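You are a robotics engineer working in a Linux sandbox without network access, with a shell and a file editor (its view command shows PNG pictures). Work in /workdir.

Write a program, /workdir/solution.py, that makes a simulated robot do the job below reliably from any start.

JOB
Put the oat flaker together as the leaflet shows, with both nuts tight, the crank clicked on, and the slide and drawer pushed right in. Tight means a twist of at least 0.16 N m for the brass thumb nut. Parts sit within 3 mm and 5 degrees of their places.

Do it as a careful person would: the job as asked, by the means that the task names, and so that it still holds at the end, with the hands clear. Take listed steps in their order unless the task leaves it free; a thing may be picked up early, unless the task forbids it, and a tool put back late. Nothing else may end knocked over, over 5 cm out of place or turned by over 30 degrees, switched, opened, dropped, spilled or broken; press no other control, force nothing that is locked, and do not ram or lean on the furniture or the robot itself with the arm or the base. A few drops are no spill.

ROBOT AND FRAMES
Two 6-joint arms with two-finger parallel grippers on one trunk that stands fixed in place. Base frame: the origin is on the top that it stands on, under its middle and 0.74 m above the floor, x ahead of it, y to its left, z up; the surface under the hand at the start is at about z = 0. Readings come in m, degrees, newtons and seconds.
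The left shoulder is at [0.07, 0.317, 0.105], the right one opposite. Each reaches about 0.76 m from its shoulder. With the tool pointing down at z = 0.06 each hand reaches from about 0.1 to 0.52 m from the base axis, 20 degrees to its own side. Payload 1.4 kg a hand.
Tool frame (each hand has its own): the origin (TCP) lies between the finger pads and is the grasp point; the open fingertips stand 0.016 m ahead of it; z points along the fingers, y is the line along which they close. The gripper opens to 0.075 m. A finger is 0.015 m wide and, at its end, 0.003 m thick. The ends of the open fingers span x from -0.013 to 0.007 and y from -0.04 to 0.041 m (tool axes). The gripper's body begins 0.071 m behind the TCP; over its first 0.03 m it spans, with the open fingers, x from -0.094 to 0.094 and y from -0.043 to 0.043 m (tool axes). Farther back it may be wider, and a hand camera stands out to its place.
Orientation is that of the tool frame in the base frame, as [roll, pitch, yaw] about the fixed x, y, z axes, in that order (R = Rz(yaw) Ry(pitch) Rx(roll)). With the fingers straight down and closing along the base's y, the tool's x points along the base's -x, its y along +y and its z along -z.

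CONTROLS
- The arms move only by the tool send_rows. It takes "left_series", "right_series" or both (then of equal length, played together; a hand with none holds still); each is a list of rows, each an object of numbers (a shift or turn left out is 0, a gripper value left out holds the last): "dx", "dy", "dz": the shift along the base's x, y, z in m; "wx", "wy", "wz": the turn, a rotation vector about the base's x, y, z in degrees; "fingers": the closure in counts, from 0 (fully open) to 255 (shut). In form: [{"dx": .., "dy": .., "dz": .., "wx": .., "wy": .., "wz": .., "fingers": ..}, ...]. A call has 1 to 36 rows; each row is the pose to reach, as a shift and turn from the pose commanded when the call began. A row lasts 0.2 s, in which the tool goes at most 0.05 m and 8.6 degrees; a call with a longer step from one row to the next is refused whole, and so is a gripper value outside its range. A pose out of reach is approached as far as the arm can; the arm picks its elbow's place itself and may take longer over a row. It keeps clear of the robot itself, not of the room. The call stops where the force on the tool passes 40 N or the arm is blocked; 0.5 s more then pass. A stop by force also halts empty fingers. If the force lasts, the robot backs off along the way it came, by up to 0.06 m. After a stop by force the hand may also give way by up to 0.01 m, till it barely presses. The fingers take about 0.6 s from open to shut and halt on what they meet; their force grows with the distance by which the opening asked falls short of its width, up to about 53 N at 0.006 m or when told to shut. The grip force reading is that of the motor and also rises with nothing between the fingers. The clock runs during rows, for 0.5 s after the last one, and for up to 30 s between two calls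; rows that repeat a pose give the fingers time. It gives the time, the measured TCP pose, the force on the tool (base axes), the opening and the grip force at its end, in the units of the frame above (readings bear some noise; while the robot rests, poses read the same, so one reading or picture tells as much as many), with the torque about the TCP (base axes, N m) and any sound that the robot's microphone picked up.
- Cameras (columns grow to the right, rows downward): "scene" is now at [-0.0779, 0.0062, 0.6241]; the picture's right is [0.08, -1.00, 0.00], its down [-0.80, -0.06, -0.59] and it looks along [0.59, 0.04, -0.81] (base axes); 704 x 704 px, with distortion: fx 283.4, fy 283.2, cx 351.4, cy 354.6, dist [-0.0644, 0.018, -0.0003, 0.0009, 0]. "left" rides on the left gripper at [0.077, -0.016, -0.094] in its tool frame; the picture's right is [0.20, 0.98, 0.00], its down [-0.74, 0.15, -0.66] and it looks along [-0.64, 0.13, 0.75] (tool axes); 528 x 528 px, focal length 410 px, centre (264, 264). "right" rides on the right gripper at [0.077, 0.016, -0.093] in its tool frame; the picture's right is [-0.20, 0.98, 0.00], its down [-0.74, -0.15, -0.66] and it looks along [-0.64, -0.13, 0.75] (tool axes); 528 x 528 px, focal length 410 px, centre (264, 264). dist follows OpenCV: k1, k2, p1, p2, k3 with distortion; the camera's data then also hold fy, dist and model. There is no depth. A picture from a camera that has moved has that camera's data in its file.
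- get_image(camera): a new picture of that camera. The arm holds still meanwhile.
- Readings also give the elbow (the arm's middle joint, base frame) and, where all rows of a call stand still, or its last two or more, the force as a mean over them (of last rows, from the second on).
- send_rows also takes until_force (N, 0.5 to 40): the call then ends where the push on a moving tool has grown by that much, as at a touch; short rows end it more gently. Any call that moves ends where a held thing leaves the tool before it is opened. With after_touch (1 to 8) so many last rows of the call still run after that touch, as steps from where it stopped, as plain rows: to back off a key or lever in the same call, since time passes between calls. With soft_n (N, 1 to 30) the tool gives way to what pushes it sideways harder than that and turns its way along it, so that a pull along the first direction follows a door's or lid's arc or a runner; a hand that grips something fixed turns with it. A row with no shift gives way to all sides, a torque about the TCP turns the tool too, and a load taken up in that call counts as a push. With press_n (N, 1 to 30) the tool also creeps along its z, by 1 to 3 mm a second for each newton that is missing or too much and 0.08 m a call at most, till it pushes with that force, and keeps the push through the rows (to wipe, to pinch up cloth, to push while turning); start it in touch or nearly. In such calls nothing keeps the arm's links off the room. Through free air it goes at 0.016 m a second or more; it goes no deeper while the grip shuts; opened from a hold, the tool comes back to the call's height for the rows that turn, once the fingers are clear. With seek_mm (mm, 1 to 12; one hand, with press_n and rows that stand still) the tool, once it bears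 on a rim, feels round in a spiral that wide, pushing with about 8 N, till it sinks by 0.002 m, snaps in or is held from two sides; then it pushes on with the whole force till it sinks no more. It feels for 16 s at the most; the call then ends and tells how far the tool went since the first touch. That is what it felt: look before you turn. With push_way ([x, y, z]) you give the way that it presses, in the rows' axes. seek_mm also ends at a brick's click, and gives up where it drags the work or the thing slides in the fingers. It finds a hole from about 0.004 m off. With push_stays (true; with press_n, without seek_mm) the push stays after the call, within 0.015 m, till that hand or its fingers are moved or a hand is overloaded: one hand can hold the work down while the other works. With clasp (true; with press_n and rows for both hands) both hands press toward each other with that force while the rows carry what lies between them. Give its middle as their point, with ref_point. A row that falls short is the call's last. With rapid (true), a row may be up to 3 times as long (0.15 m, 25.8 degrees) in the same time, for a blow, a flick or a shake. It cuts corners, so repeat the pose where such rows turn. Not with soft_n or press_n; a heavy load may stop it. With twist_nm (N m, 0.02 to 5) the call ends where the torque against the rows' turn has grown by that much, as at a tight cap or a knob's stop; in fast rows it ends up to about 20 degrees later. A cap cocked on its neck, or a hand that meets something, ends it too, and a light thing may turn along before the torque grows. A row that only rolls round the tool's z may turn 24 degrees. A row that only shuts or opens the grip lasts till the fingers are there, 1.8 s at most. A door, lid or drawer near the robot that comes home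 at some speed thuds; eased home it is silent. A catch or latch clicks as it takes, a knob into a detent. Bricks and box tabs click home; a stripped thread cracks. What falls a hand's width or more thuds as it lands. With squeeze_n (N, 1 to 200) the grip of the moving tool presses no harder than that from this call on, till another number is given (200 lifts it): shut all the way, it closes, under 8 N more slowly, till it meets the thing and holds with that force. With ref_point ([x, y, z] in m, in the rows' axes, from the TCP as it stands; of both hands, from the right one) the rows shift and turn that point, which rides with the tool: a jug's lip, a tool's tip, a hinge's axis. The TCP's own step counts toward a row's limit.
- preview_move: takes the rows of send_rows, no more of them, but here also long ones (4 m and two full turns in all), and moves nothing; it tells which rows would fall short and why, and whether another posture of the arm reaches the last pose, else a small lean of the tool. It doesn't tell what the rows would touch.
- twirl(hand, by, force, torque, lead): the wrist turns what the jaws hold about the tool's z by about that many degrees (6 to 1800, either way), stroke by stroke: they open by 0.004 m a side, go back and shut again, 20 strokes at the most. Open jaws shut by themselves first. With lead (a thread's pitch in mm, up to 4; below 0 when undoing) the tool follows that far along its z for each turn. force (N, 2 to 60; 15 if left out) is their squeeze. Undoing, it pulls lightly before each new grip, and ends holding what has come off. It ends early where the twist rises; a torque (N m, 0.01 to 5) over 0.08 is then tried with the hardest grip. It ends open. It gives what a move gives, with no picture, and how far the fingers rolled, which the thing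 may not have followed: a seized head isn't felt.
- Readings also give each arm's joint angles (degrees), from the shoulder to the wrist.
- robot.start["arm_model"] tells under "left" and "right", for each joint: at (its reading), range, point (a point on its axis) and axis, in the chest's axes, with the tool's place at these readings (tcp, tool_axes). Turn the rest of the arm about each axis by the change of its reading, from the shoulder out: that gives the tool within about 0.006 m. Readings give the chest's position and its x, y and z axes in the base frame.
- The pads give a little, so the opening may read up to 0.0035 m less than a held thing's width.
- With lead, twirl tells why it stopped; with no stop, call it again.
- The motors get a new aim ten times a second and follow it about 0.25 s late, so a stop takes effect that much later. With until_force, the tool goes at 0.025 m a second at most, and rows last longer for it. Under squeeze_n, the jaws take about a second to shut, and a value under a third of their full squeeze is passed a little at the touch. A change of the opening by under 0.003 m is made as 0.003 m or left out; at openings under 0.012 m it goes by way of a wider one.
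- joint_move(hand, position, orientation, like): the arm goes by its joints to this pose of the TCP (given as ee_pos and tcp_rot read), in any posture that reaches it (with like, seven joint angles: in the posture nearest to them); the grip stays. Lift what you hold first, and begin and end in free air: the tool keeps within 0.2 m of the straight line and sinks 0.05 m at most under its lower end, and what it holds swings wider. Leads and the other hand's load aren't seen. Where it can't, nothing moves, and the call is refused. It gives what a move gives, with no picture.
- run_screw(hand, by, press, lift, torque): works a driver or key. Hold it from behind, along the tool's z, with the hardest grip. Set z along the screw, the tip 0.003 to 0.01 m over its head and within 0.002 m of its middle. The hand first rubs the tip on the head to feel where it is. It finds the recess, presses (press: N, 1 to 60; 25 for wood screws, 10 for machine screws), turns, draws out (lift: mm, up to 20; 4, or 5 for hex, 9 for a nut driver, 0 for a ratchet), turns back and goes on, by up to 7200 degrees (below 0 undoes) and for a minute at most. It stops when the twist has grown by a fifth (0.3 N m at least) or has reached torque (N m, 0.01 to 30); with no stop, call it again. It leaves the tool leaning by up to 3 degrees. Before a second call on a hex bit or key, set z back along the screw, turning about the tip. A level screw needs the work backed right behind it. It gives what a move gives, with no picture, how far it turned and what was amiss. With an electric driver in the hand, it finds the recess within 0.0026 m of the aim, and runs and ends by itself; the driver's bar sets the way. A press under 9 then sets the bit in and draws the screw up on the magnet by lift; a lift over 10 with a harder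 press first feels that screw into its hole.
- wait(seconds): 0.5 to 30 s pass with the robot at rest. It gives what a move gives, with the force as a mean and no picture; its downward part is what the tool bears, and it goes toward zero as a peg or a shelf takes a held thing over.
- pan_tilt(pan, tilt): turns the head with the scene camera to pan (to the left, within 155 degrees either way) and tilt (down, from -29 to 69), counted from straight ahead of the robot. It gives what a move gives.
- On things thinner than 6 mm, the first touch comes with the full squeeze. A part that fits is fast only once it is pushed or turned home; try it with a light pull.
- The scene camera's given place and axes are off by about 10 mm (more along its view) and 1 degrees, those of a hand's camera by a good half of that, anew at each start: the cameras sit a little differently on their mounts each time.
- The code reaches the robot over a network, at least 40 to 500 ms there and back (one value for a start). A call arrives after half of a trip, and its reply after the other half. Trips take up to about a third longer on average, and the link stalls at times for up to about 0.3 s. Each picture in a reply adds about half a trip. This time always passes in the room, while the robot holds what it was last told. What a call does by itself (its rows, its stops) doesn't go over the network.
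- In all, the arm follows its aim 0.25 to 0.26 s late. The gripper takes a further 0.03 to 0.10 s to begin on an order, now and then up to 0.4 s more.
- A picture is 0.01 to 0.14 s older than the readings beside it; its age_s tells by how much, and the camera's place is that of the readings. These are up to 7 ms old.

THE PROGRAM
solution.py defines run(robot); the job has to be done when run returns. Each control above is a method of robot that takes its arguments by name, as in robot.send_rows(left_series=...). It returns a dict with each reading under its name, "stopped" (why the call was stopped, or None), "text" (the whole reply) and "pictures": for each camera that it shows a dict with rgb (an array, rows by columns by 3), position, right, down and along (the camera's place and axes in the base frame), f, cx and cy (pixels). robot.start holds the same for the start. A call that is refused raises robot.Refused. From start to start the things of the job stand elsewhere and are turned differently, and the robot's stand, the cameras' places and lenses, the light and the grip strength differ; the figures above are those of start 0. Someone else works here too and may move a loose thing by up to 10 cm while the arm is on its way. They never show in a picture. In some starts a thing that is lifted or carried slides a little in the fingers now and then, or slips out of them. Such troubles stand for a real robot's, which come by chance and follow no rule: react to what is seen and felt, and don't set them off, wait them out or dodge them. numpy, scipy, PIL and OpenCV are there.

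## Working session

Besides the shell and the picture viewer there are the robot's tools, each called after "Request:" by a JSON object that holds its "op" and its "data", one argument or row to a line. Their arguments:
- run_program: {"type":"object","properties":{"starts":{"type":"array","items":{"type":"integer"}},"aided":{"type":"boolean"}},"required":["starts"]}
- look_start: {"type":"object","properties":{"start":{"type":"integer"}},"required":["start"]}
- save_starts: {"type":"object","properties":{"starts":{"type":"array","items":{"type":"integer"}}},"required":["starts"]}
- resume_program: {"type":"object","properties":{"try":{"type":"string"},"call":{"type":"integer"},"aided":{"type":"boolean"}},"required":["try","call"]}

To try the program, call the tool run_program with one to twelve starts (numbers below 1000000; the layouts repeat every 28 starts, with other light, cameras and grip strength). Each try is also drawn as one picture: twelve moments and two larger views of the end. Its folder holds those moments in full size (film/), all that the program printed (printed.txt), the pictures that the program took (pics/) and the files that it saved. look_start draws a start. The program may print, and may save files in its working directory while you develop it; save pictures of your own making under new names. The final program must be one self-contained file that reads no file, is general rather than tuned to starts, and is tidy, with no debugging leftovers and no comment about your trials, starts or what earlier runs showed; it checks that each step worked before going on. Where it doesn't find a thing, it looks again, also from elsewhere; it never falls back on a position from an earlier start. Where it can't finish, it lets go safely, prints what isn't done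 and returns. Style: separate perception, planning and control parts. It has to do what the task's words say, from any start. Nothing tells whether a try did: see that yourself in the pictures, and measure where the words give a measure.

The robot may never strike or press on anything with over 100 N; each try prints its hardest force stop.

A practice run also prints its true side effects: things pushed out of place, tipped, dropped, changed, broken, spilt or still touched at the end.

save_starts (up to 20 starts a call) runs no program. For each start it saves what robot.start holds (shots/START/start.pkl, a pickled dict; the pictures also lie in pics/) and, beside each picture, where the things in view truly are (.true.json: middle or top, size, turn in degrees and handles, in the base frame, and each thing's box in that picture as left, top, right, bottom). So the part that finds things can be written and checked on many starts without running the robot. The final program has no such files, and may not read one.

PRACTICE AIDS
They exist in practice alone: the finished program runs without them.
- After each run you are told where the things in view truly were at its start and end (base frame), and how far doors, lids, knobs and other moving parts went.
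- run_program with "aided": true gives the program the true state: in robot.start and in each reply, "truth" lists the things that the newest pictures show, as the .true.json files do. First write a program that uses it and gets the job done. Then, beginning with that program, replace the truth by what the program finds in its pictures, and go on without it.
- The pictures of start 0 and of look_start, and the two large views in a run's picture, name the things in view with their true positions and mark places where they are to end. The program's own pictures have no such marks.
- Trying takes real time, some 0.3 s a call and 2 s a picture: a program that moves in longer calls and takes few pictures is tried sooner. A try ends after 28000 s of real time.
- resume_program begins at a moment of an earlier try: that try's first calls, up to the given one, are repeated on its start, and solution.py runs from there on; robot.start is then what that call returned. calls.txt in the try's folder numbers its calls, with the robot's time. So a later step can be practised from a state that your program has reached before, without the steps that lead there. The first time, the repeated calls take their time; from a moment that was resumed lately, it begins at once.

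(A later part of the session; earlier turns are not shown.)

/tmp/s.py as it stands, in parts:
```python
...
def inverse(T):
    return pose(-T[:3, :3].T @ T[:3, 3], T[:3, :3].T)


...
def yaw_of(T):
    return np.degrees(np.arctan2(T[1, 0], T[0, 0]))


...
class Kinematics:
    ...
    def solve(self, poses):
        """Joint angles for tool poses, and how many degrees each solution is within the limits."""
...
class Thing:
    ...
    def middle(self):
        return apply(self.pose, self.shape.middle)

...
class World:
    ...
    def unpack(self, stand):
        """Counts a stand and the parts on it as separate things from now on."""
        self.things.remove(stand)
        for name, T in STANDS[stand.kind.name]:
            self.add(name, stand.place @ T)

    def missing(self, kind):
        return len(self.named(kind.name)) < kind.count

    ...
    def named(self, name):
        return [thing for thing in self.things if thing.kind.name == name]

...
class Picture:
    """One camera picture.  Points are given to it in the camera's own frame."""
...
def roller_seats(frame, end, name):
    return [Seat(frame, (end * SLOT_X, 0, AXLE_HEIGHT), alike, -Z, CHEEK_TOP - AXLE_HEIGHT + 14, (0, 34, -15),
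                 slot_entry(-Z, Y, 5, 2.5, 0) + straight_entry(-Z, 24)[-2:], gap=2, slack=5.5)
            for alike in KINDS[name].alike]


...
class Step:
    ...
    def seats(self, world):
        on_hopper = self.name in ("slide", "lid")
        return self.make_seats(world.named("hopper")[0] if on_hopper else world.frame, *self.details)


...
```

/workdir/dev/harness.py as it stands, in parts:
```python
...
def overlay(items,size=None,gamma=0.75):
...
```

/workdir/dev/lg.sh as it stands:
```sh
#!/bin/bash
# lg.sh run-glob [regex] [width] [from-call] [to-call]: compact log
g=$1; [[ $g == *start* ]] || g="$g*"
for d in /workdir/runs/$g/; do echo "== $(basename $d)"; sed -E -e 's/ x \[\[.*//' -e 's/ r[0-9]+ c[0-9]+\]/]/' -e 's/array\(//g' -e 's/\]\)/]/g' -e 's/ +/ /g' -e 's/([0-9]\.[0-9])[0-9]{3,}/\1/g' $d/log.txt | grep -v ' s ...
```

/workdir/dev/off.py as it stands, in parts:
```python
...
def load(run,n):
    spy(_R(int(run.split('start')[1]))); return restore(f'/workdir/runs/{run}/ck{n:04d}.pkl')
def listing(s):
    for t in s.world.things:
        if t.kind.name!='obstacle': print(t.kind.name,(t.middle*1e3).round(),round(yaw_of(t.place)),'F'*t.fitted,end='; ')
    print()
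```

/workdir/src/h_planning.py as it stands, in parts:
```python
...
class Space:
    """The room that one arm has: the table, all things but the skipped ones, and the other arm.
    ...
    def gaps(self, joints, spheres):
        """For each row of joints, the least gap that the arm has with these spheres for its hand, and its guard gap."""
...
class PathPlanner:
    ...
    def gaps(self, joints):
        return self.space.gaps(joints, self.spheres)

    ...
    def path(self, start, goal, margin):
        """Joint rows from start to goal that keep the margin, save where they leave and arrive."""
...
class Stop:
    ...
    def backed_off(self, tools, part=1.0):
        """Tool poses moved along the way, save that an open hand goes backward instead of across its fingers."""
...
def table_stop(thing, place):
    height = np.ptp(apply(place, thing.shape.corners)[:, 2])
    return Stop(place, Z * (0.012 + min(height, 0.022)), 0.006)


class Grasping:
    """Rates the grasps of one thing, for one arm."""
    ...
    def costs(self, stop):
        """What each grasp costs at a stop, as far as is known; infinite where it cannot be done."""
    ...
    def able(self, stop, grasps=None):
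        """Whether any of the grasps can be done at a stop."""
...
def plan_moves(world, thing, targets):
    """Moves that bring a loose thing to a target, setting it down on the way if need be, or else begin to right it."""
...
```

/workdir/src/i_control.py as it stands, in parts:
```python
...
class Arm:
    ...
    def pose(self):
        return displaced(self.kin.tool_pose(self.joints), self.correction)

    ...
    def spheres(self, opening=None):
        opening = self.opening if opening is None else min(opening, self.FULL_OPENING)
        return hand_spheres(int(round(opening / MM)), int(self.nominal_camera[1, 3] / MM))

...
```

```bash
cd /workdir; N=40 dev/lg.sh 057_start71 . 230 220 245; ls runs/057_start71/ | grep -E '^o02[2-3]'; cat dev/off.py; cat dev/ov.py
```

```text
== 057_start71
[220 429s] fit inspect bush 0.79/209 frame 0.82/341
[220 429s] error bush [ 0.37 0.03 0.03 -0.57 2.03 -0.78]
[220 429s] CHECKPOINT back right bush
[223 434s] fit locate bush bush 0.77/311
[223 434s] moves bush [ 496.37 -128.16 10.54] [('right', 179, [ 0. , -0.17, -0.98], [160., 20.]), ('left', 68, [ 0.17, -0. , -0.98], [324.71, 52.06])]
[227 443s] fit before grasp bush 0.00/0
[227 443s] TROUBLE front left bush the bush is no longer where it lay
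[230 451s] fit locate bush bush 0.77/311
[230 451s] moves bush [ 497.34 -127.4 10.54] [('right', 179, [ 0. , -0.17, -0.98], [160., 20.]), ('left', 68, [ 0.17, -0. , -0.98], [324.71, 52.06])]
[233 459s] fit before grasp bush 0.00/0
[233 459s] TROUBLE front left bush the bush is no longer where it lay
[236 466s] fit locate bush bush 0.77/311
[236 466s] moves bush [ 496.97 -127.21 10.53] [('right', 179, [ 0. , -0.17, -0.98], [160., 20.]), ('left', 68, [ 0.17, -0. , -0.98], [324.71, 52.06])]
[239 474s] fit before grasp bush 0.00/0
[239 474s] TROUBLE front left bush the bush is no longer where it lay
[242 482s] fit locate bush bush 0.77/311
[242 482s] moves bush [ 497.18 -127.15 10.53] [('right', 182, [-0.07, -0.16, -0.98], [160., 20.]), ('left', 77, [ 0.17, -0. , -0.98], [324.71, 52.06])]
[245 490s] fit before grasp bush 0.00/0
[245 490s] TROUBLE front left bush the bush is no longer where it lay
o0220_inspect.jpg
o0223_locate_bush.jpg
o0227_before_grasp.jpg
o0230_locate_bush.jpg
o0233_before_grasp.jpg
o0236_locate_bush.jpg
o0239_before_grasp.jpg
"""exec this for offline work with checkpoints: s=load('037_start24',111)"""
import os; os.chdir('/tmp')
exec(open('/workdir/dev/harness.py').read())
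class _R:
    Refused=KeyError
    def __init__(s,n): s.start=pickle.load(open(f'/workdir/shots/{n%28}/start.pkl','rb'))
def load(run,n):
    spy(_R(int(run.split('start')[1]))); return restore(f'/workdir/runs/{run}/ck{n:04d}.pkl')
def listing(s):
    for t in s.world.things:
        if t.kind.name!='obstacle': print(t.kind.name,(t.middle*1e3).round(),round(yaw_of(t.place)),'F'*t.fitted,end='; ')
    print()
"""ov.py run cols size pattern... : sheet of overlays"""
import sys,glob,cv2,numpy as np,os
run=sys.argv[1]; D=sorted(glob.glob('/workdir/runs/*/'))[-1] if run=='-' else sorted(glob.glob(f'/workdir/runs/{run}/') or glob.glob(f'/workdir/runs/{run}*/'))[0]
cols,size=int(sys.argv[2]),int(sys.argv[3]); ims=[]
for p in sys.argv[4:]:
    p,*box=p.split(':')
    for f in sorted(glob.glob(D+p+'*jpg')+glob.glob(D+p+'*.png')):
        im=cv2.imread(f)
        if f.endswith(('left.png','right.png')): im=im[::-1,::-1]
        if box: x,y,w=[int(float(v)*im.shape[0]) for v in box[0].split(',')]; im=im[y:y+w,x:x+w]
        im=cv2.resize(im,(size,size),interpolation=cv2.INTER_AREA if size<im.shape[0] else cv2.INTER_CUBIC); cv2.putText(im,os.path.basename(f)[:-4],(4,16),0,.5,(0,255,255),1); ims.append(im)
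ims=ims[:24]
while len(ims)%cols: ims.append(np.zeros_like(ims[0]))
cv2.imwrite('/workdir/view/a.png',np.vstack([np.hstack(ims[i:i+cols]) for i in range(0,len(ims),cols)]))
```

```bash
cd /workdir; cat src/g_perception.py
```

```text
# =====================================================================================
# Perception: where the things and the hands are
# =====================================================================================

HAND_SPREADS = np.array([0.002, 0.002, 0.002, 0.4, 0.4, 0.4])
ON_TABLE = np.array([0.01, 0.01, 0.0001, 0.05, 0.05, 10])
AS_GRASPED = np.array([0.0005, 0.0001, 0.0005, 0.12, 0.15, 0.12])
IN_HAND = np.array([0.004, 0.0005, 0.004, 0.7, 6, 0.7])
ANYHOW = np.array([0.004, 0.004, 0.004, 5, 5, 5])


def hiding_shapes(world, picture, thing):
    """The other things, in the camera's frame, that may stand in front of a thing."""
    back = inverse(picture.pose)
    target = apply(back, thing.middle)
    found = []
    for other in world.things:
        middle = apply(back, other.middle)
        along = np.clip(middle @ target / (target @ target), 0, 1)
        if other is not thing and not other.shape.clear and other.kind.name != "obstacle" \
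                and norm(middle - along * target) < other.shape.radius + along * thing.shape.radius:
            found.append((other.shape, back @ other.pose, 0.0))
    return found


class Adjustment:
    """Fits things, and the hands that carry them and the cameras, to pictures taken at rest.

    free maps each thing that may be out of place to its spreads: in the base's axes, or in the tool's
    if it is held.  The anchors are taken as they are.  The search for the things begins at the given steps.
    """

    def __init__(self, world, pictures, free, anchors=(), reaches=(16, 6, 4, 3, 2, 2), steps=0.0, hands=HAND_SPREADS):
        self.free, self.things = list(free), list(free) + list(anchors)
        carriers = [picture.arm for picture in pictures] + [thing.holder for thing in free]
        self.arms = [arm for arm in world.arms if arm in carriers]
        self.tools = {arm: displaced(arm.pose, -arm.correction) for arm in self.arms}
        self.before = {thing: (thing.grip if thing.holder else thing.place, thing.middle) for thing in free}
        pairs = [(picture, thing, hiding_shapes(world, picture, thing)) for thing in self.things for picture in pictures]

        def layout(x):
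            self._unpack(x)
            eyes = {p: inverse(self.hands[p.arm] @ p.arm.camera if p.arm else p.pose) for p in pictures}
            return [(p, thing.shape, eyes[p] @ self.poses.get(thing, thing.place), others) for p, thing, others in pairs]

        start = np.concatenate([arm.correction for arm in self.arms] + [np.zeros(6 * len(free)) + steps])
        self.fit = Fit(layout, np.concatenate([hands] * len(self.arms) + list(free.values())), start, reaches)
        counts = np.reshape(self.fit.counts, (len(self.things), -1))
        supports = np.reshape(self.fit.supports, counts.shape)
        self.count = dict(zip(self.things, counts.sum(1)))
        self.support = dict(zip(self.things, (supports * counts).sum(1) / np.maximum(counts.sum(1), 1e-6)))

    def _unpack(self, x):
        steps = x.reshape(-1, 6)
        self.corrections = dict(zip(self.arms, steps))
        self.hands = {arm: displaced(self.tools[arm], step) for arm, step in self.corrections.items()}
        self.poses, self.grips = {}, {}
        for thing, step in zip(self.free, steps[len(self.arms):]):
            T, middle = self.before[thing]
            if thing.holder:
                self.grips[thing] = displaced(np.eye(4), step) @ T
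                self.poses[thing] = self.hands[thing.holder] @ self.grips[thing]
            else:
                self.poses[thing] = displaced(pose(middle), step) @ pose(-middle) @ T

    def merit(self, thing):
        """How many more of a thing's edge points were found than chance would give."""
        return (self.support[thing] - 0.25) * self.count[thing]

    def rank(self, thing):
        """A thing's support, marked down where little of it shows."""
        return self.support[thing] * self.count[thing] / (self.count[thing] + 40)

    def moved(self, thing):
        return apply(self.poses[thing], thing.shape.middle) - self.before[thing][1]

    def accept(self):
        for arm, step in self.corrections.items():
            arm.correction = step.copy()
        for thing in self.free:
            if thing.holder:
                thing.grip = self.grips[thing]
            else:
                thing.place = self.poses[thing]
        return self


def align(world, picture, *anchors):
    """Fixes where a hand is from its picture of things whose places are known, the largest of them first."""
    arm, base = picture.arm, anchors[0]
    fits = [Adjustment(world, [picture], {}, anchors, (20, 8, 4, 3, 2, 2))]
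    if fits[0].support[base] < 0.55:
        steps = np.random.default_rng(0).normal(0, [0.002] * 3 + [1] * 3, (40, 6))
        guesses = [inverse(displaced(arm.pose, step) @ arm.camera) @ base.pose for step in steps]
        for _, T in slide_search(picture, base.shape, guesses, 24, 6, hiding_shapes(world, picture, base), 3):
            arm.correction = difference(fits[0].tools[arm], base.pose @ inverse(arm.camera @ T))
            fits.append(Adjustment(world, [picture], {}, anchors, (8, 6, 4, 3, 2, 2)))
    best = max(fits, key=lambda fit: fit.merit(base))
    best.accept()
    picture.pose = arm.pose @ arm.camera
    if best.support[base] < 0.6 or len(anchors) > 1: show(best, "align")  #D


def spun(thing, yaw, offset=(0, 0, 0)):
    """A thing's pose after a turn about the upright through its middle, and a shift."""
    return pose(thing.middle + offset) @ turn(Z, yaw) @ pose(-thing.middle) @ thing.place


def table_guesses(world, picture, thing, yaws, reach, keep=4):
    """Poses on the table, within the reach of where a thing is believed to lie, that suit the picture."""
    eye, back, height = picture.pose[:3, 3], inverse(picture.pose), thing.middle[2]
    distance = norm(thing.middle - eye)
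    away = unit((thing.middle - eye) * [1, 1, 0])
    step = 4 * distance ** 2 / (picture.f * thing.shape.radius)
    steps = np.arange(-(reach // step), reach // step + 1) * step
    guesses = [back @ spun(thing, yaw, away * d) for yaw in yaws for d in steps]
    window = min(reach * picture.f / distance + 8, 150)
    found = []
    for _, T in slide_search(picture, thing.shape, guesses, window, 5, hiding_shapes(world, picture, thing), 4 * keep):
        T = picture.pose @ T
        ray = apply(T, thing.shape.middle) - eye
        spot = eye + ray * (height - eye[2]) / min(ray[2], -1e-3)
        place = spun(thing, yaw_of(T @ inverse(thing.place)), spot - thing.middle)
        new = all(norm(difference(place, other) * [1, 1, 1, 0, 0, 0.0004]) > 0.003 for other in found)
        if new and not world.taken(spot, thing):
            found.append(place)
    return found[:keep]


def find_on_table(world, picture, thing, reach, most=180):
    """The best fit of a thing on the table, near where it is believed to lie and turned by so much at the most; or None."""
    believed, middle, guesses, trials = thing.place, thing.middle, [], []
    for thing.place in [thing.kind.at(middle, 0, lying) for lying in thing.kind.lying] if thing.tumbled else [believed]:
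        guesses += table_guesses(world, picture, thing, thing.kind.yaws(thing.place, min(7.5, most), most), reach)
    for thing.place in guesses:
        trials.append(Adjustment(world, [picture], {thing: ON_TABLE}, reaches=(12, 9, 6, 4, 3, 2, 2)))
    thing.place = believed
    return max(trials, key=lambda trial: trial.rank(thing), default=None)


def find_again(world, picture, thing):
    """The best fit of a thing on the table whose pose is known to within some millimetres."""
    fits = [Adjustment(world, [picture], {thing: ON_TABLE / 4}, reaches=(24, 10, 5, 3, 2, 2)),
            find_on_table(world, picture, thing, 0.01, 5)]
    return max(filter(None, fits), key=lambda fit: fit.rank(thing) - 8 * norm(fit.moved(thing)))


def slips(picture, thing, spreads):
    """Steps by which a held thing may have drooped under its weight, or slid as its hand's picture suggests."""
    camera, middle = thing.holder.camera, apply(thing.grip, thing.shape.middle)
    droop = np.r_[0, 0, 0, 100 * np.cross(middle, -thing.holder.pose[2, :3])]
    steps = np.random.default_rng(0).normal(0, spreads, (250, 6))
    guesses = [inverse(camera) @ displaced(np.eye(4), step) @ thing.grip for step in steps]
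    slid = [camera @ T @ inverse(thing.grip) for _, T in slide_search(picture, thing.shape, guesses, 14, 6, keep=3)]
    return [droop * part for part in (0.5, 1, 1.5) if norm(droop) > 2] + [difference(np.eye(4), T) for T in slid]


def find_in_hand(world, pictures, thing, anchors=()):
    """Fits a held thing, which stays as it was grasped unless the pictures clearly show otherwise."""
    thing.grip = thing.grasped
    spreads = IN_HAND + 40 * abs(apply(thing.grip, thing.shape.middle)[1]) * np.r_[0, 0, 0, 1, 0, 1]
    unmoved = Adjustment(world, pictures, {thing: AS_GRASPED}, anchors)
    fits = [Adjustment(world, pictures, {thing: spreads}, anchors, (24, 12, 8, 6, 4, 3, 2, 2))]
    if max(unmoved.support[thing], fits[0].support[thing]) < 0.6:
        fits += [Adjustment(world, pictures, {thing: spreads}, anchors, (12, 8, 6, 4, 3, 2, 2), step)
                 for step in slips(pictures[0], thing, spreads)]
    moved = max(fits, key=lambda fit: fit.merit(thing))
    if moved.merit(thing) < unmoved.merit(thing) + 0.1 * unmoved.count[thing]:
        return unmoved.accept()
    thing.grasped = moved.grips[thing]
    return moved.accept()


def find_in_seat(world, pictures, thing, seat):
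    """The best fit of a part that was let go somewhere on the way into its seat."""
    believed, trials = thing.place, []
    for thing.place in seat.guesses(believed):
        trials.append(Adjustment(world, pictures, {thing: ANYHOW / 4}, [seat.base], (10, 6, 4, 3, 2, 2)))
        if trials[-1].support[thing] > 0.72:
            break
    thing.place = believed
    return max(trials, key=lambda trial: trial.merit(thing))


def slot_darkness(world, picture, hopper, end):
    """How much darker than the wall above and below it is where the slot would be at one end; None if hidden."""
    points = MM * np.array([((HOPPER_FRONT + 0.1) * end, y, np.mean(MOUTH) + dz)
                            for dz in np.arange(-9, 10) for y in range(-20, 21, 4)])
    T = inverse(picture.pose) @ hopper.pose
    seen = apply(T, points)
    pixels = picture.project(seen)
    shown = picture.inside(pixels) & (-end * T[:3, 0] @ unit(seen[0]) > 0.3)
    for shape, place, grow in picture.blockers + hiding_shapes(world, picture, hopper) + [(hopper.shape, T, 0.0)]:
        shown &= ~shape.hides(inverse(place)[:3, 3], apply(inverse(place), seen), grow)
    columns = shown.reshape(19, -1).all(0)
    if columns.sum() < 4:
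        return None
    profile = np.median(picture.sample(pixels).mean(2).reshape(19, -1)[:, columns], axis=1)
    return 1 - profile[6:13].min() / min(profile[:3].mean(), profile[-3:].mean())


def find_anyhow(picture, shape, T, spreads, window, count=60):
    """The best fit of a shape that is about at T in the camera's frame: its support and its pose."""
    random = np.random.default_rng(0)
    guesses = [nudged(T, random.normal(0, spreads) * (k > 0), shape.middle) for k in range(count)]
    best = (0.0, T)
    for _, guess in slide_search(picture, shape, guesses, window, 6, keep=4):
        fit = Fit(lambda x: [(picture, shape, nudged(guess, x, shape.middle), ())], spreads, reaches=(8, 6, 4, 3, 2, 2))
        best = max(best, (fit.supports[0], fit.items[0][2]), key=lambda pair: pair[0])
        if best[0] > 0.7:
            break
    return best


def camera_on_hand(arm, picture):
    """Where the camera sits on the hand, found from the outline of the fingers; and how well that fits."""
    picture.blockers = []
    outline, T = outline_shape(arm.opening / MM), inverse(arm.nominal_camera)
    spreads = np.array([0.004, 0.004, 0.008, 0.5, 0.5, 0.5])
    guesses = [pose(step) @ T for step in np.random.default_rng(0).normal(0, 1.3 * spreads[:3], (300, 3))]
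    fits = [Fit(lambda x: [(picture, outline, displaced(np.eye(4), x) @ T, ())], spreads,
                np.r_[(guess @ inverse(T))[:3, 3], 0, 0, 0], (12, 8, 5, 3, 2))
            for _, guess in slide_search(picture, outline, guesses, 8, 6)]
    best = max(fits, key=lambda fit: fit.supports[0])
    return best.supports[0], inverse(best.items[0][2])


class Calibration:
    """Finds the frame's place and the errors of both arms from sightings of the frame."""

    NOISE = np.array([0.0005] * 3 + [0.12] * 3)
    FRAME_SPREADS = np.array([0.03, 0.03, 3.0])

    def __init__(self, world):
        self.world, self.first_guess = world, world.frame.place
        self.sightings = {arm: [] for arm in world.arms}
        self._adopt(np.zeros(3 + 2 * len(Kinematics.ERROR_SPREADS)))

    def add(self, arm, frame_in_camera):
        self.sightings[arm].append((arm.joints, inverse(arm.camera @ frame_in_camera)))
        self._adopt(least_squares(self._misfit, self.x, loss="soft_l1", f_scale=2.0, max_nfev=8).x)

    def _adopt(self, x):
        self.x, (self.world.frame.place, models) = x, self._models(x)
        for arm, model in zip(self.world.arms, models):
            arm.kin = model

    def _models(self, x):
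        dx, dy, yaw = x[:3] * self.FRAME_SPREADS
        errors = Kinematics.USUAL_ERRORS + x[3:].reshape(2, -1) * Kinematics.ERROR_SPREADS
        return (shift(dx, dy) @ self.first_guess @ turn(Z, yaw),
                [Kinematics(arm.nominal.description, e) for arm, e in zip(self.world.arms, errors)])

    def _misfit(self, x):
        frame, models = self._models(x)
        rows = [x]
        for arm, model in zip(self.world.arms, models):
            if self.sightings[arm]:
                joints, tools = map(np.array, zip(*self.sightings[arm]))
                expected, seen = model.chain(joints)[0], frame @ tools
                turned = Rotation.from_matrix(seen[:, :3, :3] @ expected[:, :3, :3].transpose(0, 2, 1))
                miss = np.c_[seen[:, :3, 3] - expected[:, :3, 3], turned.as_rotvec(degrees=True)]
                rows.append((miss / self.NOISE).ravel())
        return np.concatenate(rows)


class Cameras:
    """Takes the pictures, and tells each one where it was taken from and which hands are in the way."""

    def __init__(self, robot, world):
        self.robot, self.world = robot, world
        self.head_error = np.eye(4)

    def of_head(self, pan=0):
        self.robot.pan_tilt(pan=pan, tilt=54)
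        picture = Picture(self.robot.get_image(camera="scene")["pictures"]["scene"])
        picture.pose = picture.pose @ self.head_error
        return self._with_hands(picture)

    def align_head(self, picture):
        """Learns from the frame how the head's camera sits, and puts right what was placed by its picture."""
        frame, spreads = self.world.frame, np.array([0.002, 0.002, 0.004, 0.25, 0.25, 0.25])
        believed = inverse(picture.pose) @ frame.place
        support, seen = find_anyhow(picture, FRAME, believed, 2 * spreads, 25, 10)
        if support < 0.5:
            return
        fit = Fit(lambda x: [(picture, FRAME, displaced(np.eye(4), x) @ believed, ())], spreads,
                  difference(np.eye(4), seen @ inverse(believed)))
        self.head_error = inverse(displaced(np.eye(4), fit.x))
        back, picture.pose = inverse(picture.pose), picture.pose @ self.head_error
        for thing in self.world.things:
            if thing.kind.name in KINDS and thing is not frame:
                spot = picture.on_table(picture.project(apply(back, thing.middle)), thing.middle[2])
                thing.place = spun(thing, yaw_of(picture.pose @ back), spot - thing.middle)

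    def of_hand(self, arm):
        picture = Picture(self.robot.get_image(camera=arm.side)["pictures"][arm.side])
        arm.read_pose = picture.pose @ inverse(arm.nominal_camera)
        picture.arm, picture.pose = arm, arm.pose @ arm.camera
        return self._with_hands(picture)

    def _with_hands(self, picture):
        picture.blockers = [(hand_shape(int(round(arm.opening / MM))), inverse(picture.pose) @ arm.pose,
                             0.001 if arm is picture.arm else 0.002) for arm in self.world.arms]
        return picture
```

```bash
cd /workdir; python3 dev/ov.py 057_start71 3 420 o0223 o0227 o0104
```

```text
(no output)
```

View /workdir/view/a.png

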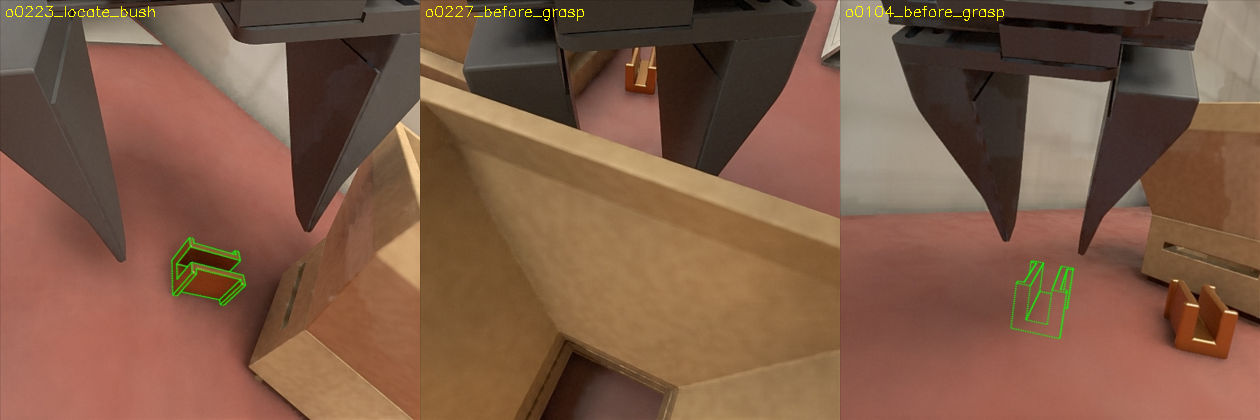

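```bash
cd /workdir; N=14 dev/lg.sh 057_start69 . 230 250 262; cat > /tmp/t.py <<'EOF'
exec(open('/workdir/dev/off.py').read())
s=load('057_start69',250); listing(s)
w=s.world; w.unpack(w.named('full roller rest')[0]); listing(s)
th=w.named('short roller')[0]; seats=roller_seats(w.frame,1,'short roller')
for a in s.arms:
    g=Grasping(w,a,th); src=table_stop(th,th.place); c=g.costs(src).copy(); print(a.side,'src kin',np.isfinite(c).sum(),g.able(src),'seat',[int(np.isfinite(g.costs(x)).sum()) for x in seats[:4]],g.able(seats[0]))
m=plan_moves(w,th,seats); print(m and [(x.arm.side,x.grasp) for x in m])
EOF
python3 /tmp/t.py; python3 dev/ov.py 057_start69 3 420 o025
```

```text
== 057_start69
[250 419s] fit inspect bush 0.68/215 frame 0.72/672
[250 419s] error bush [-0.5 -0.42 1.32 0.4 -0.55 1.35]
[250 419s] CHECKPOINT front right bush
[256 431s] fit locate full roller rest full roller rest 0.76/293
[259 433s] fit locate short roller short roller 0.75/145
[259 433s] TROUBLE short roller no hand can take the short roller
[262 436s] fit locate short roller short roller 0.73/143
[262 436s] TROUBLE short roller no hand can take the short roller
nut [ 204. -159.    8.] -1 ; nut [ 144. -240.    8.] -1 ; clamp [397. 358.  12.] 19 ; lid [ 419. -528.   19.] 72 ; hopper [ 482. -303.   56.] 96 ; slide [ 184. -320.    9.] 33 ; bush [326. -51. 119.] 179 F; bush [ 324. -154.  119.] 179 F; bush [ 355. -154.  119.] -1 F; frame [ 333. -103.   79.] -1 ; clamp [333. 288.  12.] 22 ; bush [357. -52. 119.] 179 F; full guard block [206. 218.  33.] 149 ; leaflet [589. 193. 132.] -13 ; bowl [ 652. -644.   37.] -1 ; crank [ 313. -281.   10.] 123 ; full roller rest [460. 157.  20.] -1 ; drawer [ 125. -482.   28.] 172 ; 
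nut [ 204. -159.    8.] -1 ; nut [ 144. -240.    8.] -1 ; clamp [397. 358.  12.] 19 ; lid [ 419. -528.   19.] 72 ; hopper [ 482. -303.   56.] 96 ; slide [ 184. -320.    9.] 33 ; bush [326. -51. 119.] 179 F; bush [ 324. -154.  119.] 179 F; bush [ 355. -154.  119.] -1 F; frame [ 333. -103.   79.] -1 ; clamp [333. 288.  12.] 22 ; bush [357. -52. 119.] 179 F; full guard block [206. 218.  33.] 149 ; leaflet [589. 193. 132.] -13 ; bowl [ 652. -644.   37.] -1 ; crank [ 313. -281.   10.] 123 ; drawer [ 125. -482.   28.] 172 ; roller rest [460. 163.  12.] -1 ; long roller [429. 157.  24.] -1 ; short roller [492. 162.  24.] -1 ; 
left src kin 137 False seat [62, 62, 62, 62] True
right src kin 49 False seat [103, 103, 103, 103] True
None
```

View /workdir/view/a.png

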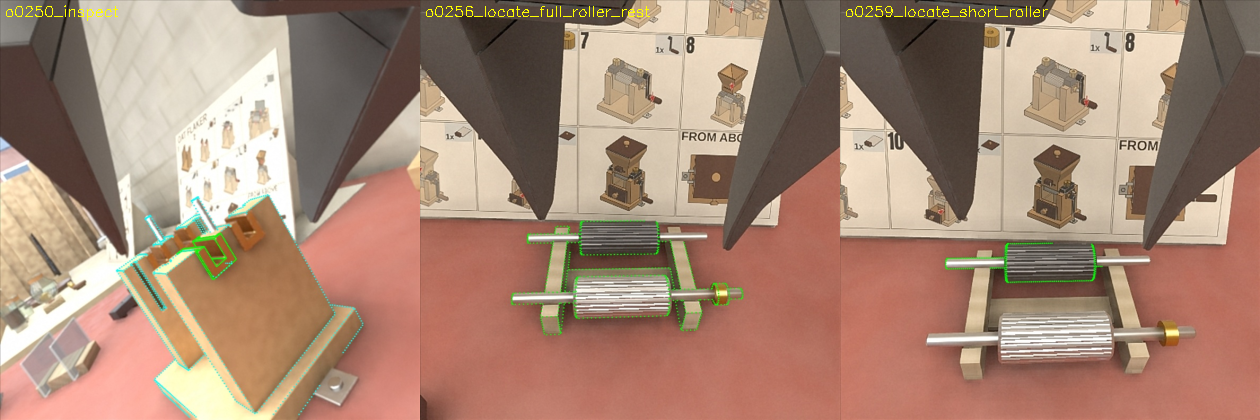

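```bash
cd /workdir; grep -n -A6 "^LEAFLET" src/c_parts.py; cat >> /tmp/t.py <<'EOF'
a=s.left; g=Grasping(w,a,th); c=g.costs(src).copy(); rows=[]
for k in np.flatnonzero(np.isfinite(c)):
    tool=src.place@th.kind.grasps[k]; q=a.kin.solve([src.backed_off(tool,p) for p in (0,.3,.6,1)])[0]; sp=a.spheres(th.kind.widths[k]+.012)
    r={}
    for o in w.named('leaflet')+w.named('long roller')+w.named('roller rest'):
        r[o.kind.name]=round(Space(w,a,[t for t in w.things if t is not o],alone=True).gaps(q,sp)[:,0].min()*1e3,1)
    rows.append((min(r.values()),k,r,tool[:3,2].round(2)))
for r in sorted(rows,key=lambda r:-r[0])[:6]: print(r)
EOF
python3 /tmp/t.py | tail -6; ls runs/057_start69 | grep -v '^o0\|^ck'; python3 - <<'EOF'
import json,glob
for f in sorted(glob.glob('/workdir/shots/13/*/*true.json')+glob.glob('/workdir/shots/13/*true.json')):
    d=json.load(open(f)); print(f,[ (t['name'],t.get('centre'),t.get('yaw'),t.get('size')) for t in (d if isinstance(d,list) else d.get('things',[])) if 'leaf' in t['name'] or 'rest' in t['name']])
EOF
```

```text
104:LEAFLET, BOWL = leaflet_shape(), Shape([lathed(2, (0, 0), [(0, 35), (35, 72), (74, 95)])], spacing=0.004)
105-GUARD = Shape([block((-1.9, 1.9), (-43.5, 43.5), (0, 60))], spacing=0.0015, clear=True)
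106-GUARD_BLOCK = Shape([block((-38, 38), (-30, 30), (0, 17.7))])
107-NUT = Shape([rod(2, (0, 0), 11.9, (0, 16))], [circle(2, (0, 0), 4.1, z) for z in (0, 16)], 0.001)
108-
109-FINGER_OUTLINE = np.array([(-57.9, 2.86, -43.8), (-16.65, 0.05, 1.85), (-4.2, 0.05, 15.6), (6.1, 0.05, 15.65),
110-                           (6.85, 2.7, 16), (7, 7.55, -11.6), (7.1, 22.9, -48.8)])
(np.float64(-2.5), np.int64(683), {'leaflet': np.float64(-2.5), 'long roller': np.float64(3.3), 'roller rest': np.float64(-2.1)}, array([ 0.47, -0.35, -0.81]))
(np.float64(-2.6), np.int64(663), {'leaflet': np.float64(-2.6), 'long roller': np.float64(1.3), 'roller rest': np.float64(2.4)}, array([ 0.47, -0.35, -0.81]))
(np.float64(-2.7), np.int64(685), {'leaflet': np.float64(-2.7), 'long roller': np.float64(4.8), 'roller rest': np.float64(4.4)}, array([ 0.5 , -0.01, -0.87]))
(np.float64(-2.8), np.int64(682), {'leaflet': np.float64(-2.8), 'long roller': np.float64(3.8), 'roller rest': np.float64(3.4)}, array([ 0.47, -0.35, -0.81]))
(np.float64(-2.8), np.int64(703), {'leaflet': np.float64(-2.8), 'long roller': np.float64(11.7), 'roller rest': np.float64(7.2)}, array([ 0.24, -0.35, -0.91]))
(np.float64(-2.9), np.int64(680), {'leaflet': np.float64(-2.9), 'long roller': np.float64(3.4), 'roller rest': np.float64(2.9)}, array([ 0.37, -0.65, -0.66]))
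calls.txt
film
film.png
log.txt
pics
printed.txt
solution.py
/workdir/shots/13/pics/000_left.true.json []
/workdir/shots/13/pics/000_right.true.json []
/workdir/shots/13/pics/000_scene.true.json []
```

```bash
cd /workdir; grep -n -A12 "^def leaflet_shape" src/c_parts.py; python3 - <<'EOF'
import json,glob
names=set()
for f in sorted(glob.glob('/workdir/shots/*/pics/*true.json')):
    d=json.load(open(f)); L=d if isinstance(d,list) else d.get('things',[])
    for t in L:
        names.add(t['name'])
        if 'leaf' in t['name'] or 'card' in t['name'] or 'stand' in t['name']: print(f,t)
print(names)
EOF
cat > /tmp/t2.py <<'EOF'
exec(open('/workdir/dev/off.py').read())
s=load('057_start69',250); w=s.world
def pic(run,name,arm=None):
    d=json.load(open(f'/workdir/runs/{run}/pics/{name}.json')); d['rgb']=cv2.imread(f'/workdir/runs/{run}/pics/{name}.png')[...,::-1].copy(); return Picture(d)
fs=sorted(glob.glob('/workdir/runs/057_start69/pics/*scene.png')); print([os.path.basename(f) for f in fs])
p=pic('057_start69',os.path.basename(fs[1 if len(fs)>1 else 0])[:-4]); p.pose=p.pose@s.cameras.head_error
L=w.named('leaflet')[0]; im=overlay([(p,L.shape,inverse(p.pose)@L.place,())],800); cv2.imwrite('/workdir/view/a.png',im[...,::-1])
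EOF
python3 /tmp/t2.py
```

```text
95:def leaflet_shape():
96-    board = [(x + thickness, y, z) for x, z in ((0, 0), (137, 264)) for y in (-211, 211) for thickness in (0, 2)]
97-    return Shape([Solid(board), block((2, 190), (-211, 211), (0, 3), 0)], spacing=0.006)
98-
99-
100-FRAME, BUSH, CLAMP, CRANK = frame_shape(), bush_shape(), clamp_shape(), crank_shape()
101-HOPPER, SLIDE, DRAWER, LID, REST = hopper_shape(), slide_shape(), drawer_shape(), lid_shape(), rest_shape()
102-SHORT_ROLLER = roller_shape(80)
103-LONG_ROLLER = roller_shape(92, rod(1, (0, 0), 8, (-80, -72), 1.5))
104-LEAFLET, BOWL = leaflet_shape(), Shape([lathed(2, (0, 0), [(0, 35), (35, 72), (74, 95)])], spacing=0.004)
105-GUARD = Shape([block((-1.9, 1.9), (-43.5, 43.5), (0, 60))], spacing=0.0015, clear=True)
106-GUARD_BLOCK = Shape([block((-38, 38), (-30, 30), (0, 17.7))])
107-NUT = Shape([rod(2, (0, 0), 11.9, (0, 16))], [circle(2, (0, 0), 4.1, z) for z in (0, 16)], 0.001)
/workdir/shots/23/pics/000_left.true.json {'name': 'leaflet', 'centre': [0.628, 0.382, 0.133], 'size': [0.42, 0.193, 0.265], 'yaw': -89.0, 'tilt': 0, 'foot_top_z': [0.0, 0.265], 'box': [33, 264, 528, 528]}
/workdir/shots/23/pics/000_right.true.json {'name': 'leaflet', 'centre': [0.628, 0.382, 0.133], 'size': [0.42, 0.193, 0.265], 'yaw': -89.0, 'tilt': 0, 'foot_top_z': [0.0, 0.265]}
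/workdir/shots/23/pics/000_scene.true.json {'name': 'leaflet', 'centre': [0.628, 0.382, 0.133], 'size': [0.42, 0.193, 0.265], 'yaw': -89.0, 'tilt': 0, 'foot_top_z': [0.0, 0.265], 'box': [68, 116, 302, 282]}
{'leaflet', 'flake drawer', 'brass thumb nut', 'roller rest', 'hopper lid', 'flaker crank', 'slotted block', 'bearing clamp', 'feed slide', 'long roller', 'clear guard', 'bronze bush', 'oat hopper', 'short roller'}
['000_scene.png', '012_scene.png']
```

View /workdir/view/a.png

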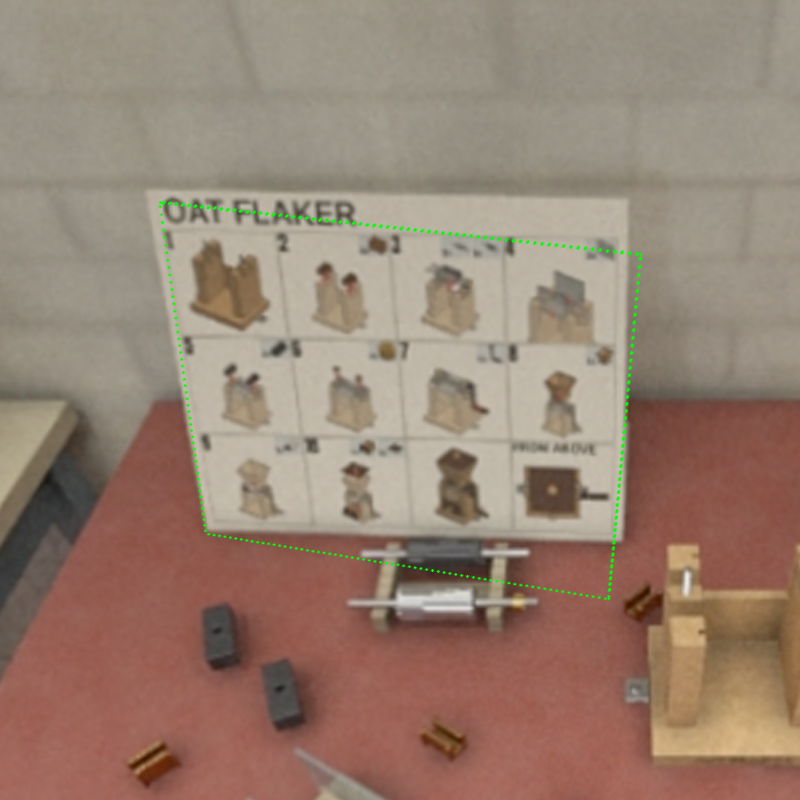

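```bash
cd /workdir; cat > /tmp/t2.py <<'EOF'
exec(open('/workdir/dev/off.py').read())
seen=set()
for d in sorted(glob.glob('/workdir/runs/0[45]*_start*/'))[::-1]:
    run=d.split('/')[-2]; n=int(run.split('start')[1])
    if n in seen or not os.path.exists(d+'log.txt'): continue
    L=[l for l in open(d+'log.txt') if 'CHECKPOINT calibrated' in l]
    if not L: continue
    try: s=load(run,int(L[0][1:].split()[0]))
    except Exception as e: continue
    seen.add(n); w=s.world
    print(run[2:].replace('_start',':'),[( (t.middle[:2]*1e3).round().astype(int).tolist(),round(yaw_of(t.place))) for t in w.named('leaflet')+w.named('bowl')],[k.name for k in SET_OUT if w.missing(k)])
EOF
python3 /tmp/t2.py; cat src/f_vision.py
```

```text
7:76 [([652, 245], 1), ([662, -592], -1)] ['bush']
7:75 [([669, 305], 0), ([672, -539], -3)] []
7:74 [([626, 176], -3), ([674, -663], 4)] []
7:73 [([660, 322], 2), ([693, -528], 1)] []
7:72 [([666, 222], 1), ([660, -534], 0)] ['bush']
7:71 [([652, 302], 1), ([662, -535], -1)] ['bush']
7:70 [([674, 291], 0), ([667, -551], -2)] []
7:69 [([589, 193], -13), ([652, -644], -1)] []
7:63 [([650, 214], -3), ([654, -656], 0)] []
7:62 [([646, 308], -2), ([656, -538], -5)] []
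7:59 [([668, 299], -1), ([676, -543], 2)] []
7:56 [([634, 383], -1), ([665, -484], -1)] []
9:55 [([656, 209], 1), ([677, -642], 2)] []
9:54 [([671, 272], 0), ([667, -535], 1)] []
9:53 [([673, 291], 0), ([677, -491], 1)] []
9:52 [([667, 491], 2), ([696, -418], 3)] []
9:51 [([671, 380], 1), ([688, -504], 3)] ['bush']
9:50 [([650, 299], 0), ([655, -542], -2)] []
9:49 [([651, 299], 1), ([671, -546], 2)] ['bush']
9:48 [([674, 237], -1), ([655, -594], -3)] ['bush']
8:44 [([637, 207], 3), ([670, -529], -3)] []
7:66 [([691, 300], 0), ([689, -550], -2)] []
7:47 [([663, 306], 0), ([673, -537], 1)] []
7:46 [([670, 189], 0), ([660, -653], -3)] []
7:45 [([675, 308], -1), ([682, -531], 0)] []
7:43 [([638, 296], -1), ([647, -533], 1)] ['bush']
7:42 [([658, 291], -1), ([663, -544], -2)] []
7:41 [([642, 199], -3), ([650, -647], 3)] []
0:40 [([678, 228], 1), ([704, -644], 3)] []
0:39 [([664, 219], -1), ([668, -639], 4)] []
0:38 [([692, 295], 1), ([683, -546], 2)] []
0:36 [([630, 290], 5), ([666, -540], 0)] []
0:34 [([652, 313], -1), ([661, -539], 1)] []
0:33 [([662, 301], 0), ([658, -532], 0)] []
0:29 [([654, 357], -1), ([667, -474], 4)] []
0:28 [([660, 380], 3), ([682, -489], 3)] []
# =====================================================================================
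# Perception: fitting shapes to the edges in pictures
# =====================================================================================


def camera_pose(data):
    u, _, vt = np.linalg.svd(np.array([data["right"], data["down"], data["along"]], float).T)
    return pose(data["position"], u @ vt)


class Picture:
    """One camera picture.  Points are given to it in the camera's own frame."""

    def __init__(self, data):
        self.pose, self.arm = camera_pose(data), None
        self.rgb = np.asarray(data["rgb"])[..., :3].astype(np.float32)
        self.size = self.rgb.shape[0]
        self.f = float(data["f"])
        self.centre = np.array([data["cx"], data["cy"]], float) - 0.5
        if data.get("dist") is not None:
            K = np.array([[self.f, 0, self.centre[0]], [0, data["fy"], self.centre[1]], [0, 0, 1]])
            square = K.copy()
            square[1, 1] = self.f
            self.rgb = cv2.undistort(self.rgb, K, np.array(data["dist"], float), None, square)
        self.smooth = cv2.GaussianBlur(self.rgb, (0, 0), 0.6)
        self.blockers = []
        self._maps = {}

    def project(self, points):
        return points[..., :2] / np.maximum(points[..., 2:], 1e-3) * self.f + self.centre

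    def rays(self, pixels):
        flat = (np.asarray(pixels, float) - self.centre) / self.f
        return np.concatenate([flat, np.ones_like(flat[..., :1])], -1)

    def inside(self, pixels, border=3):
        return ((pixels > border) & (pixels < self.size - 1 - border)).all(-1)

    def sample(self, pixels, image=None):
        grid = np.asarray(pixels, np.float32).reshape(len(pixels), -1, 2)
        image = self.smooth if image is None else image
        return cv2.remap(image, grid, None, cv2.INTER_LINEAR, borderMode=cv2.BORDER_REPLICATE)

    def tints(self):
        """Redness and yellowness of each pixel against the table round about, which has (1, 0)."""
        logs = np.log(cv2.GaussianBlur(self.rgb, (0, 0), 0.9) + 10)
        red, yellow = logs[..., 0] - logs[..., 1], logs[..., 1] - logs[..., 2]
        reddest = red - np.abs(yellow) >= np.percentile(red - np.abs(yellow), 90)
        table = (red > 0.5 * np.median(red[reddest])) & (np.abs(yellow - np.median(yellow[reddest])) < 0.1)

        def spread(values):
            small = cv2.resize(values.astype(np.float32), None, fx=0.125, fy=0.125, interpolation=cv2.INTER_AREA)
            return cv2.resize(cv2.GaussianBlur(small, (0, 0), 3), values.shape)

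        def of_table(values):
            return (spread(values * table) + 0.002 * np.median(values[table])) / (spread(table) + 0.002)

        return np.stack([red / of_table(red), yellow - of_table(yellow)], -1)

    def outline(self, shape, T, canvas=None, corner=(0, 0), scale=1.0):
        """Fills in what a shape covers, on a canvas that shows the picture from a corner on."""
        canvas = np.zeros((self.size, self.size), np.uint8) if canvas is None else canvas
        for solid in shape.solids:
            points = apply(T, solid.points)
            if points[:, 2].max() > 0.02:
                points[:, 2] = np.maximum(points[:, 2], 0.02)
                pixels = (self.project(points) + 0.5 - corner) / scale - 0.5
                cv2.fillConvexPoly(canvas, cv2.convexHull(np.round(8 * pixels).astype(np.int32)), 1, shift=3)
        return canvas

    def on_table(self, pixels, height=0.0):
        """Where the rays through the pixels meet a level plane, in the base frame."""
        rays = self.rays(pixels) @ self.pose[:3, :3].T
        return self.pose[:3, 3] + rays * (height - self.pose[2, 3]) / np.minimum(rays[..., 2:], -1e-3)

    def edge_profiles(self, pixels, normals, reach):
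        """Edge strength along each normal, in half-pixel steps out to the reach."""
        steps = np.arange(-2 * reach - 1, 2 * reach + 2) / 2
        line = pixels[:, None] + steps[:, None] * normals[:, None]
        along = (normals[:, ::-1] * [1, -1])[:, None]
        colour = sum(self.sample(line + k * along) for k in (-1.5, 0, 1.5)) / 3
        slope = np.linalg.norm(colour[:, 2:] - colour[:, :-2], axis=2)
        level = cv2.blur(colour.mean(2), (9, 1))[:, 1:-1]
        return steps[1:-1], slope / np.sqrt(level + 25) * 10

    def direction_maps(self, tolerance):
        """For 12 directions, how clearly such an edge passes within about the tolerance of each cell."""
        if tolerance not in self._maps:
            image = cv2.GaussianBlur(self.rgb, (0, 0), 0.9)
            gx, gy = (cv2.Sobel(image, cv2.CV_32F, 1 - k, k, scale=1 / 8) for k in (0, 1))
            xx, yy, xy = (gx * gx).sum(2), (gy * gy).sum(2), (gx * gy).sum(2)
            power = np.hypot(xx - yy, 2 * xy) * 100 / (image.mean(2) + 25)
            angle = np.arctan2(2 * xy, xx - yy)
            maps = []
            for k in range(12):
                m = power / (power + 16) * np.maximum(np.cos(angle - k * np.pi / 6), 0) ** 4
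                m = cv2.dilate(m.astype(np.float32), np.ones((tolerance + 1 - tolerance % 2,) * 2, np.uint8))
                maps.append(cv2.GaussianBlur(m, (0, 0), 0.4 * tolerance)[::2, ::2])
            maps = np.array(maps)
            self._maps[tolerance] = maps - 0.7 * maps.mean(0)
        return self._maps[tolerance]


def visible_edges(picture, shape, T, others=()):
    """Indices of the shape's edge points that show when it has the pose T in the camera's frame."""
    index = shape.seen_from(inverse(T)[:3, 3])
    points = apply(T, shape.points[index])
    keep = (points[:, 2] > 0.02) & picture.inside(picture.project(points))
    for other, place, grow in list(picture.blockers) + list(others):
        back = inverse(place)
        keep[keep] = ~other.hides(back[:3, 3], apply(back, points[keep]), grow)
    return index[keep]


def edge_lines(picture, shape, T, index):
    """Pixels and unit normals of edge points, and how little each edge is foreshortened."""
    points = apply(T, shape.points[index])
    pixels = picture.project(points)
    along = picture.project(points + 1e-4 * shape.tangents[index] @ T[:3, :3].T) - pixels
    length = np.linalg.norm(along, axis=1) + 1e-12
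    return pixels, along[:, ::-1] * [1, -1] / length[:, None], length * points[:, 2] / (1e-4 * picture.f)


class Matches:
    """Model edge points paired with the picture edges found near them."""

    def __init__(self, picture, shape, T, others, reach):
        self.picture = picture
        index = visible_edges(picture, shape, T, others)
        pixels, normals, stretch = edge_lines(picture, shape, T, index)
        self.points, self.normals = shape.points[index], normals
        self.share = shape.weights[index] * np.minimum(stretch, 1)
        self.targets, self.quality = pixels, np.zeros(len(index))
        if len(index) == 0:
            return
        steps, strength = picture.edge_profiles(pixels, normals, reach + 1)
        peak = (strength[:, 1:-1] >= strength[:, :-2]) & (strength[:, 1:-1] > strength[:, 2:])
        value = strength[:, 1:-1] / (strength[:, 1:-1] + 8)
        off = steps[1:-1] / (0.6 * reach)
        if reach > 8:
            off = (steps[1:-1] - (normals @ self._common_shift(peak * value, reach))[:, None]) / 2.5
        best = np.argmax(peak * value * np.exp(-0.5 * off ** 2), axis=1)
        rows = np.arange(len(index))
        a, b, c = (strength[rows, best + k] for k in range(3))
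        offset = steps[best + 1] + 0.5 * np.clip(0.5 * (a - c) / np.minimum(a - 2 * b + c, -1e-6), -1, 1)
        self.targets = pixels + offset[:, None] * normals
        self.quality = peak[rows, best] * b ** 2 / (b ** 2 + 25)

    def _common_shift(self, peaks, reach):
        """The shift in the picture that brings most of the model's edges onto peaks."""
        some = slice(None, None, len(peaks) // 300 + 1)
        near = np.max([np.roll(peaks[some], k, 1) * np.exp(-k * k / 14) for k in range(-6, 7)], axis=0)
        shifts = np.array([s for s in itertools.product(range(-reach, reach + 1), repeat=2) if np.hypot(*s) <= reach])
        columns = np.round(2 * self.normals[some] @ shifts.T).astype(int) + near.shape[1] // 2
        score = self.share[some] @ np.take_along_axis(near, columns, 1)
        return shifts[np.argmax(score * (1 - 0.15 * (shifts ** 2).sum(1) / reach ** 2))]

    def errors(self, T):
        return ((self.picture.project(apply(T, self.points)) - self.targets) * self.normals).sum(1)

    def support(self, T, tolerance=1.0):
        """The share of the visible model edges that lie on a picture edge."""
        close = np.exp(-0.5 * (self.errors(T) / tolerance) ** 2)
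        return float((self.share * self.quality * close).sum() / (self.share.sum() + 3))


class Fit:
    """Robust least squares for parameters that place shapes in pictures.

    layout(parameters) returns one (picture, shape, pose in the camera's frame, hiding shapes) per
    item.  The parameters start at zero, where they are expected within the given spreads.
    """

    EDGE_NOISE = 0.8

    def __init__(self, layout, spreads, start=None, reaches=(6, 4, 3, 2, 2)):
        spreads = np.asarray(spreads, float)
        x = np.zeros(len(spreads)) if start is None else np.array(start, float)
        for reach in reaches:
            items = layout(x)
            self.matches = [Matches(*item, reach) for item in items]
            weight = np.concatenate([m.share * m.quality for m in self.matches]) / self.EDGE_NOISE ** 2
            errors = self._errors(items)
            slopes = np.stack([(self._errors(layout(x + 1e-3 * d)) - errors) / 1e-3 for d in np.diag(spreads)], 1)
            step = np.zeros(len(x))
            for scale in (0.6 * reach, 0.4 * reach, 0.25 * reach, 0.25 * reach):
                robust = weight / (1 + ((errors + slopes @ step) / scale) ** 2) ** 2
                normal = slopes.T @ (slopes * robust[:, None]) + np.eye(len(x))
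                step = -np.linalg.solve(normal, slopes.T @ (robust * errors) + x / spreads)
            x = x + step * spreads
        self.x, self.items = x, layout(x)
        self.supports = [m.support(item[2]) for m, item in zip(self.matches, self.items)]
        self.counts = [float(m.share.sum()) for m in self.matches]

    def _errors(self, items):
        return np.concatenate([m.errors(item[2]) for m, item in zip(self.matches, items)])


def nudged(T, step, about=(0, 0, 0)):
    """Pose T moved in its own axes by a shift and a turn about one of its points."""
    return T @ shift(*(np.asarray(about) + step[:3])) @ turn(step[3:6], 1.0) @ shift(*(-np.asarray(about)))


def slide_search(picture, shape, guesses, window, tolerance=4, others=(), keep=6):
    """Slides each guess over the picture by up to window pixels; gives the best (score, pose) pairs."""
    cells = int(window // 2)
    maps = np.pad(picture.direction_maps(tolerance), ((0, 0), (cells, cells), (cells, cells)))
    patches = np.lib.stride_tricks.sliding_window_view(maps, (2 * cells + 1,) * 2, axis=(1, 2))
    found, eyes, views = [], [], []
    for T in guesses:
        eye = unit(inverse(T)[:3, 3] - shape.middle)
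        known = np.argmax(np.array(eyes) @ eye) if eyes else None
        if known is None or eyes[known] @ eye < 0.995:
            index = visible_edges(picture, shape, T, others)
            known = len(eyes)
            eyes.append(eye)
            views.append(index[::len(index) // 160 + 1])
        index = views[known]
        pixels, normals, stretch = edge_lines(picture, shape, T, index)
        share = shape.weights[index] * np.minimum(stretch, 1)
        inside = picture.inside(pixels)
        if inside.sum() < 8:
            continue
        cell = np.round(pixels[inside] / 2).astype(int)
        direction = np.round(np.arctan2(normals[inside, 1], normals[inside, 0]) * 12 / np.pi).astype(int) % 12
        score = np.tensordot(share[inside].astype(np.float32), patches[direction, cell[:, 1], cell[:, 0]], 1)
        row, column = np.unravel_index(np.argmax(score), score.shape)
        middle = apply(T, shape.middle)
        moved = picture.rays(picture.project(middle) + 2 * (np.array([column, row]) - cells))
        found.append((score[row, column] / (share.sum() + 4), turn(np.cross(unit(middle), unit(moved)), 57.3) @ T))
    return sorted(found, key=lambda pair: -pair[0])[:keep]
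```

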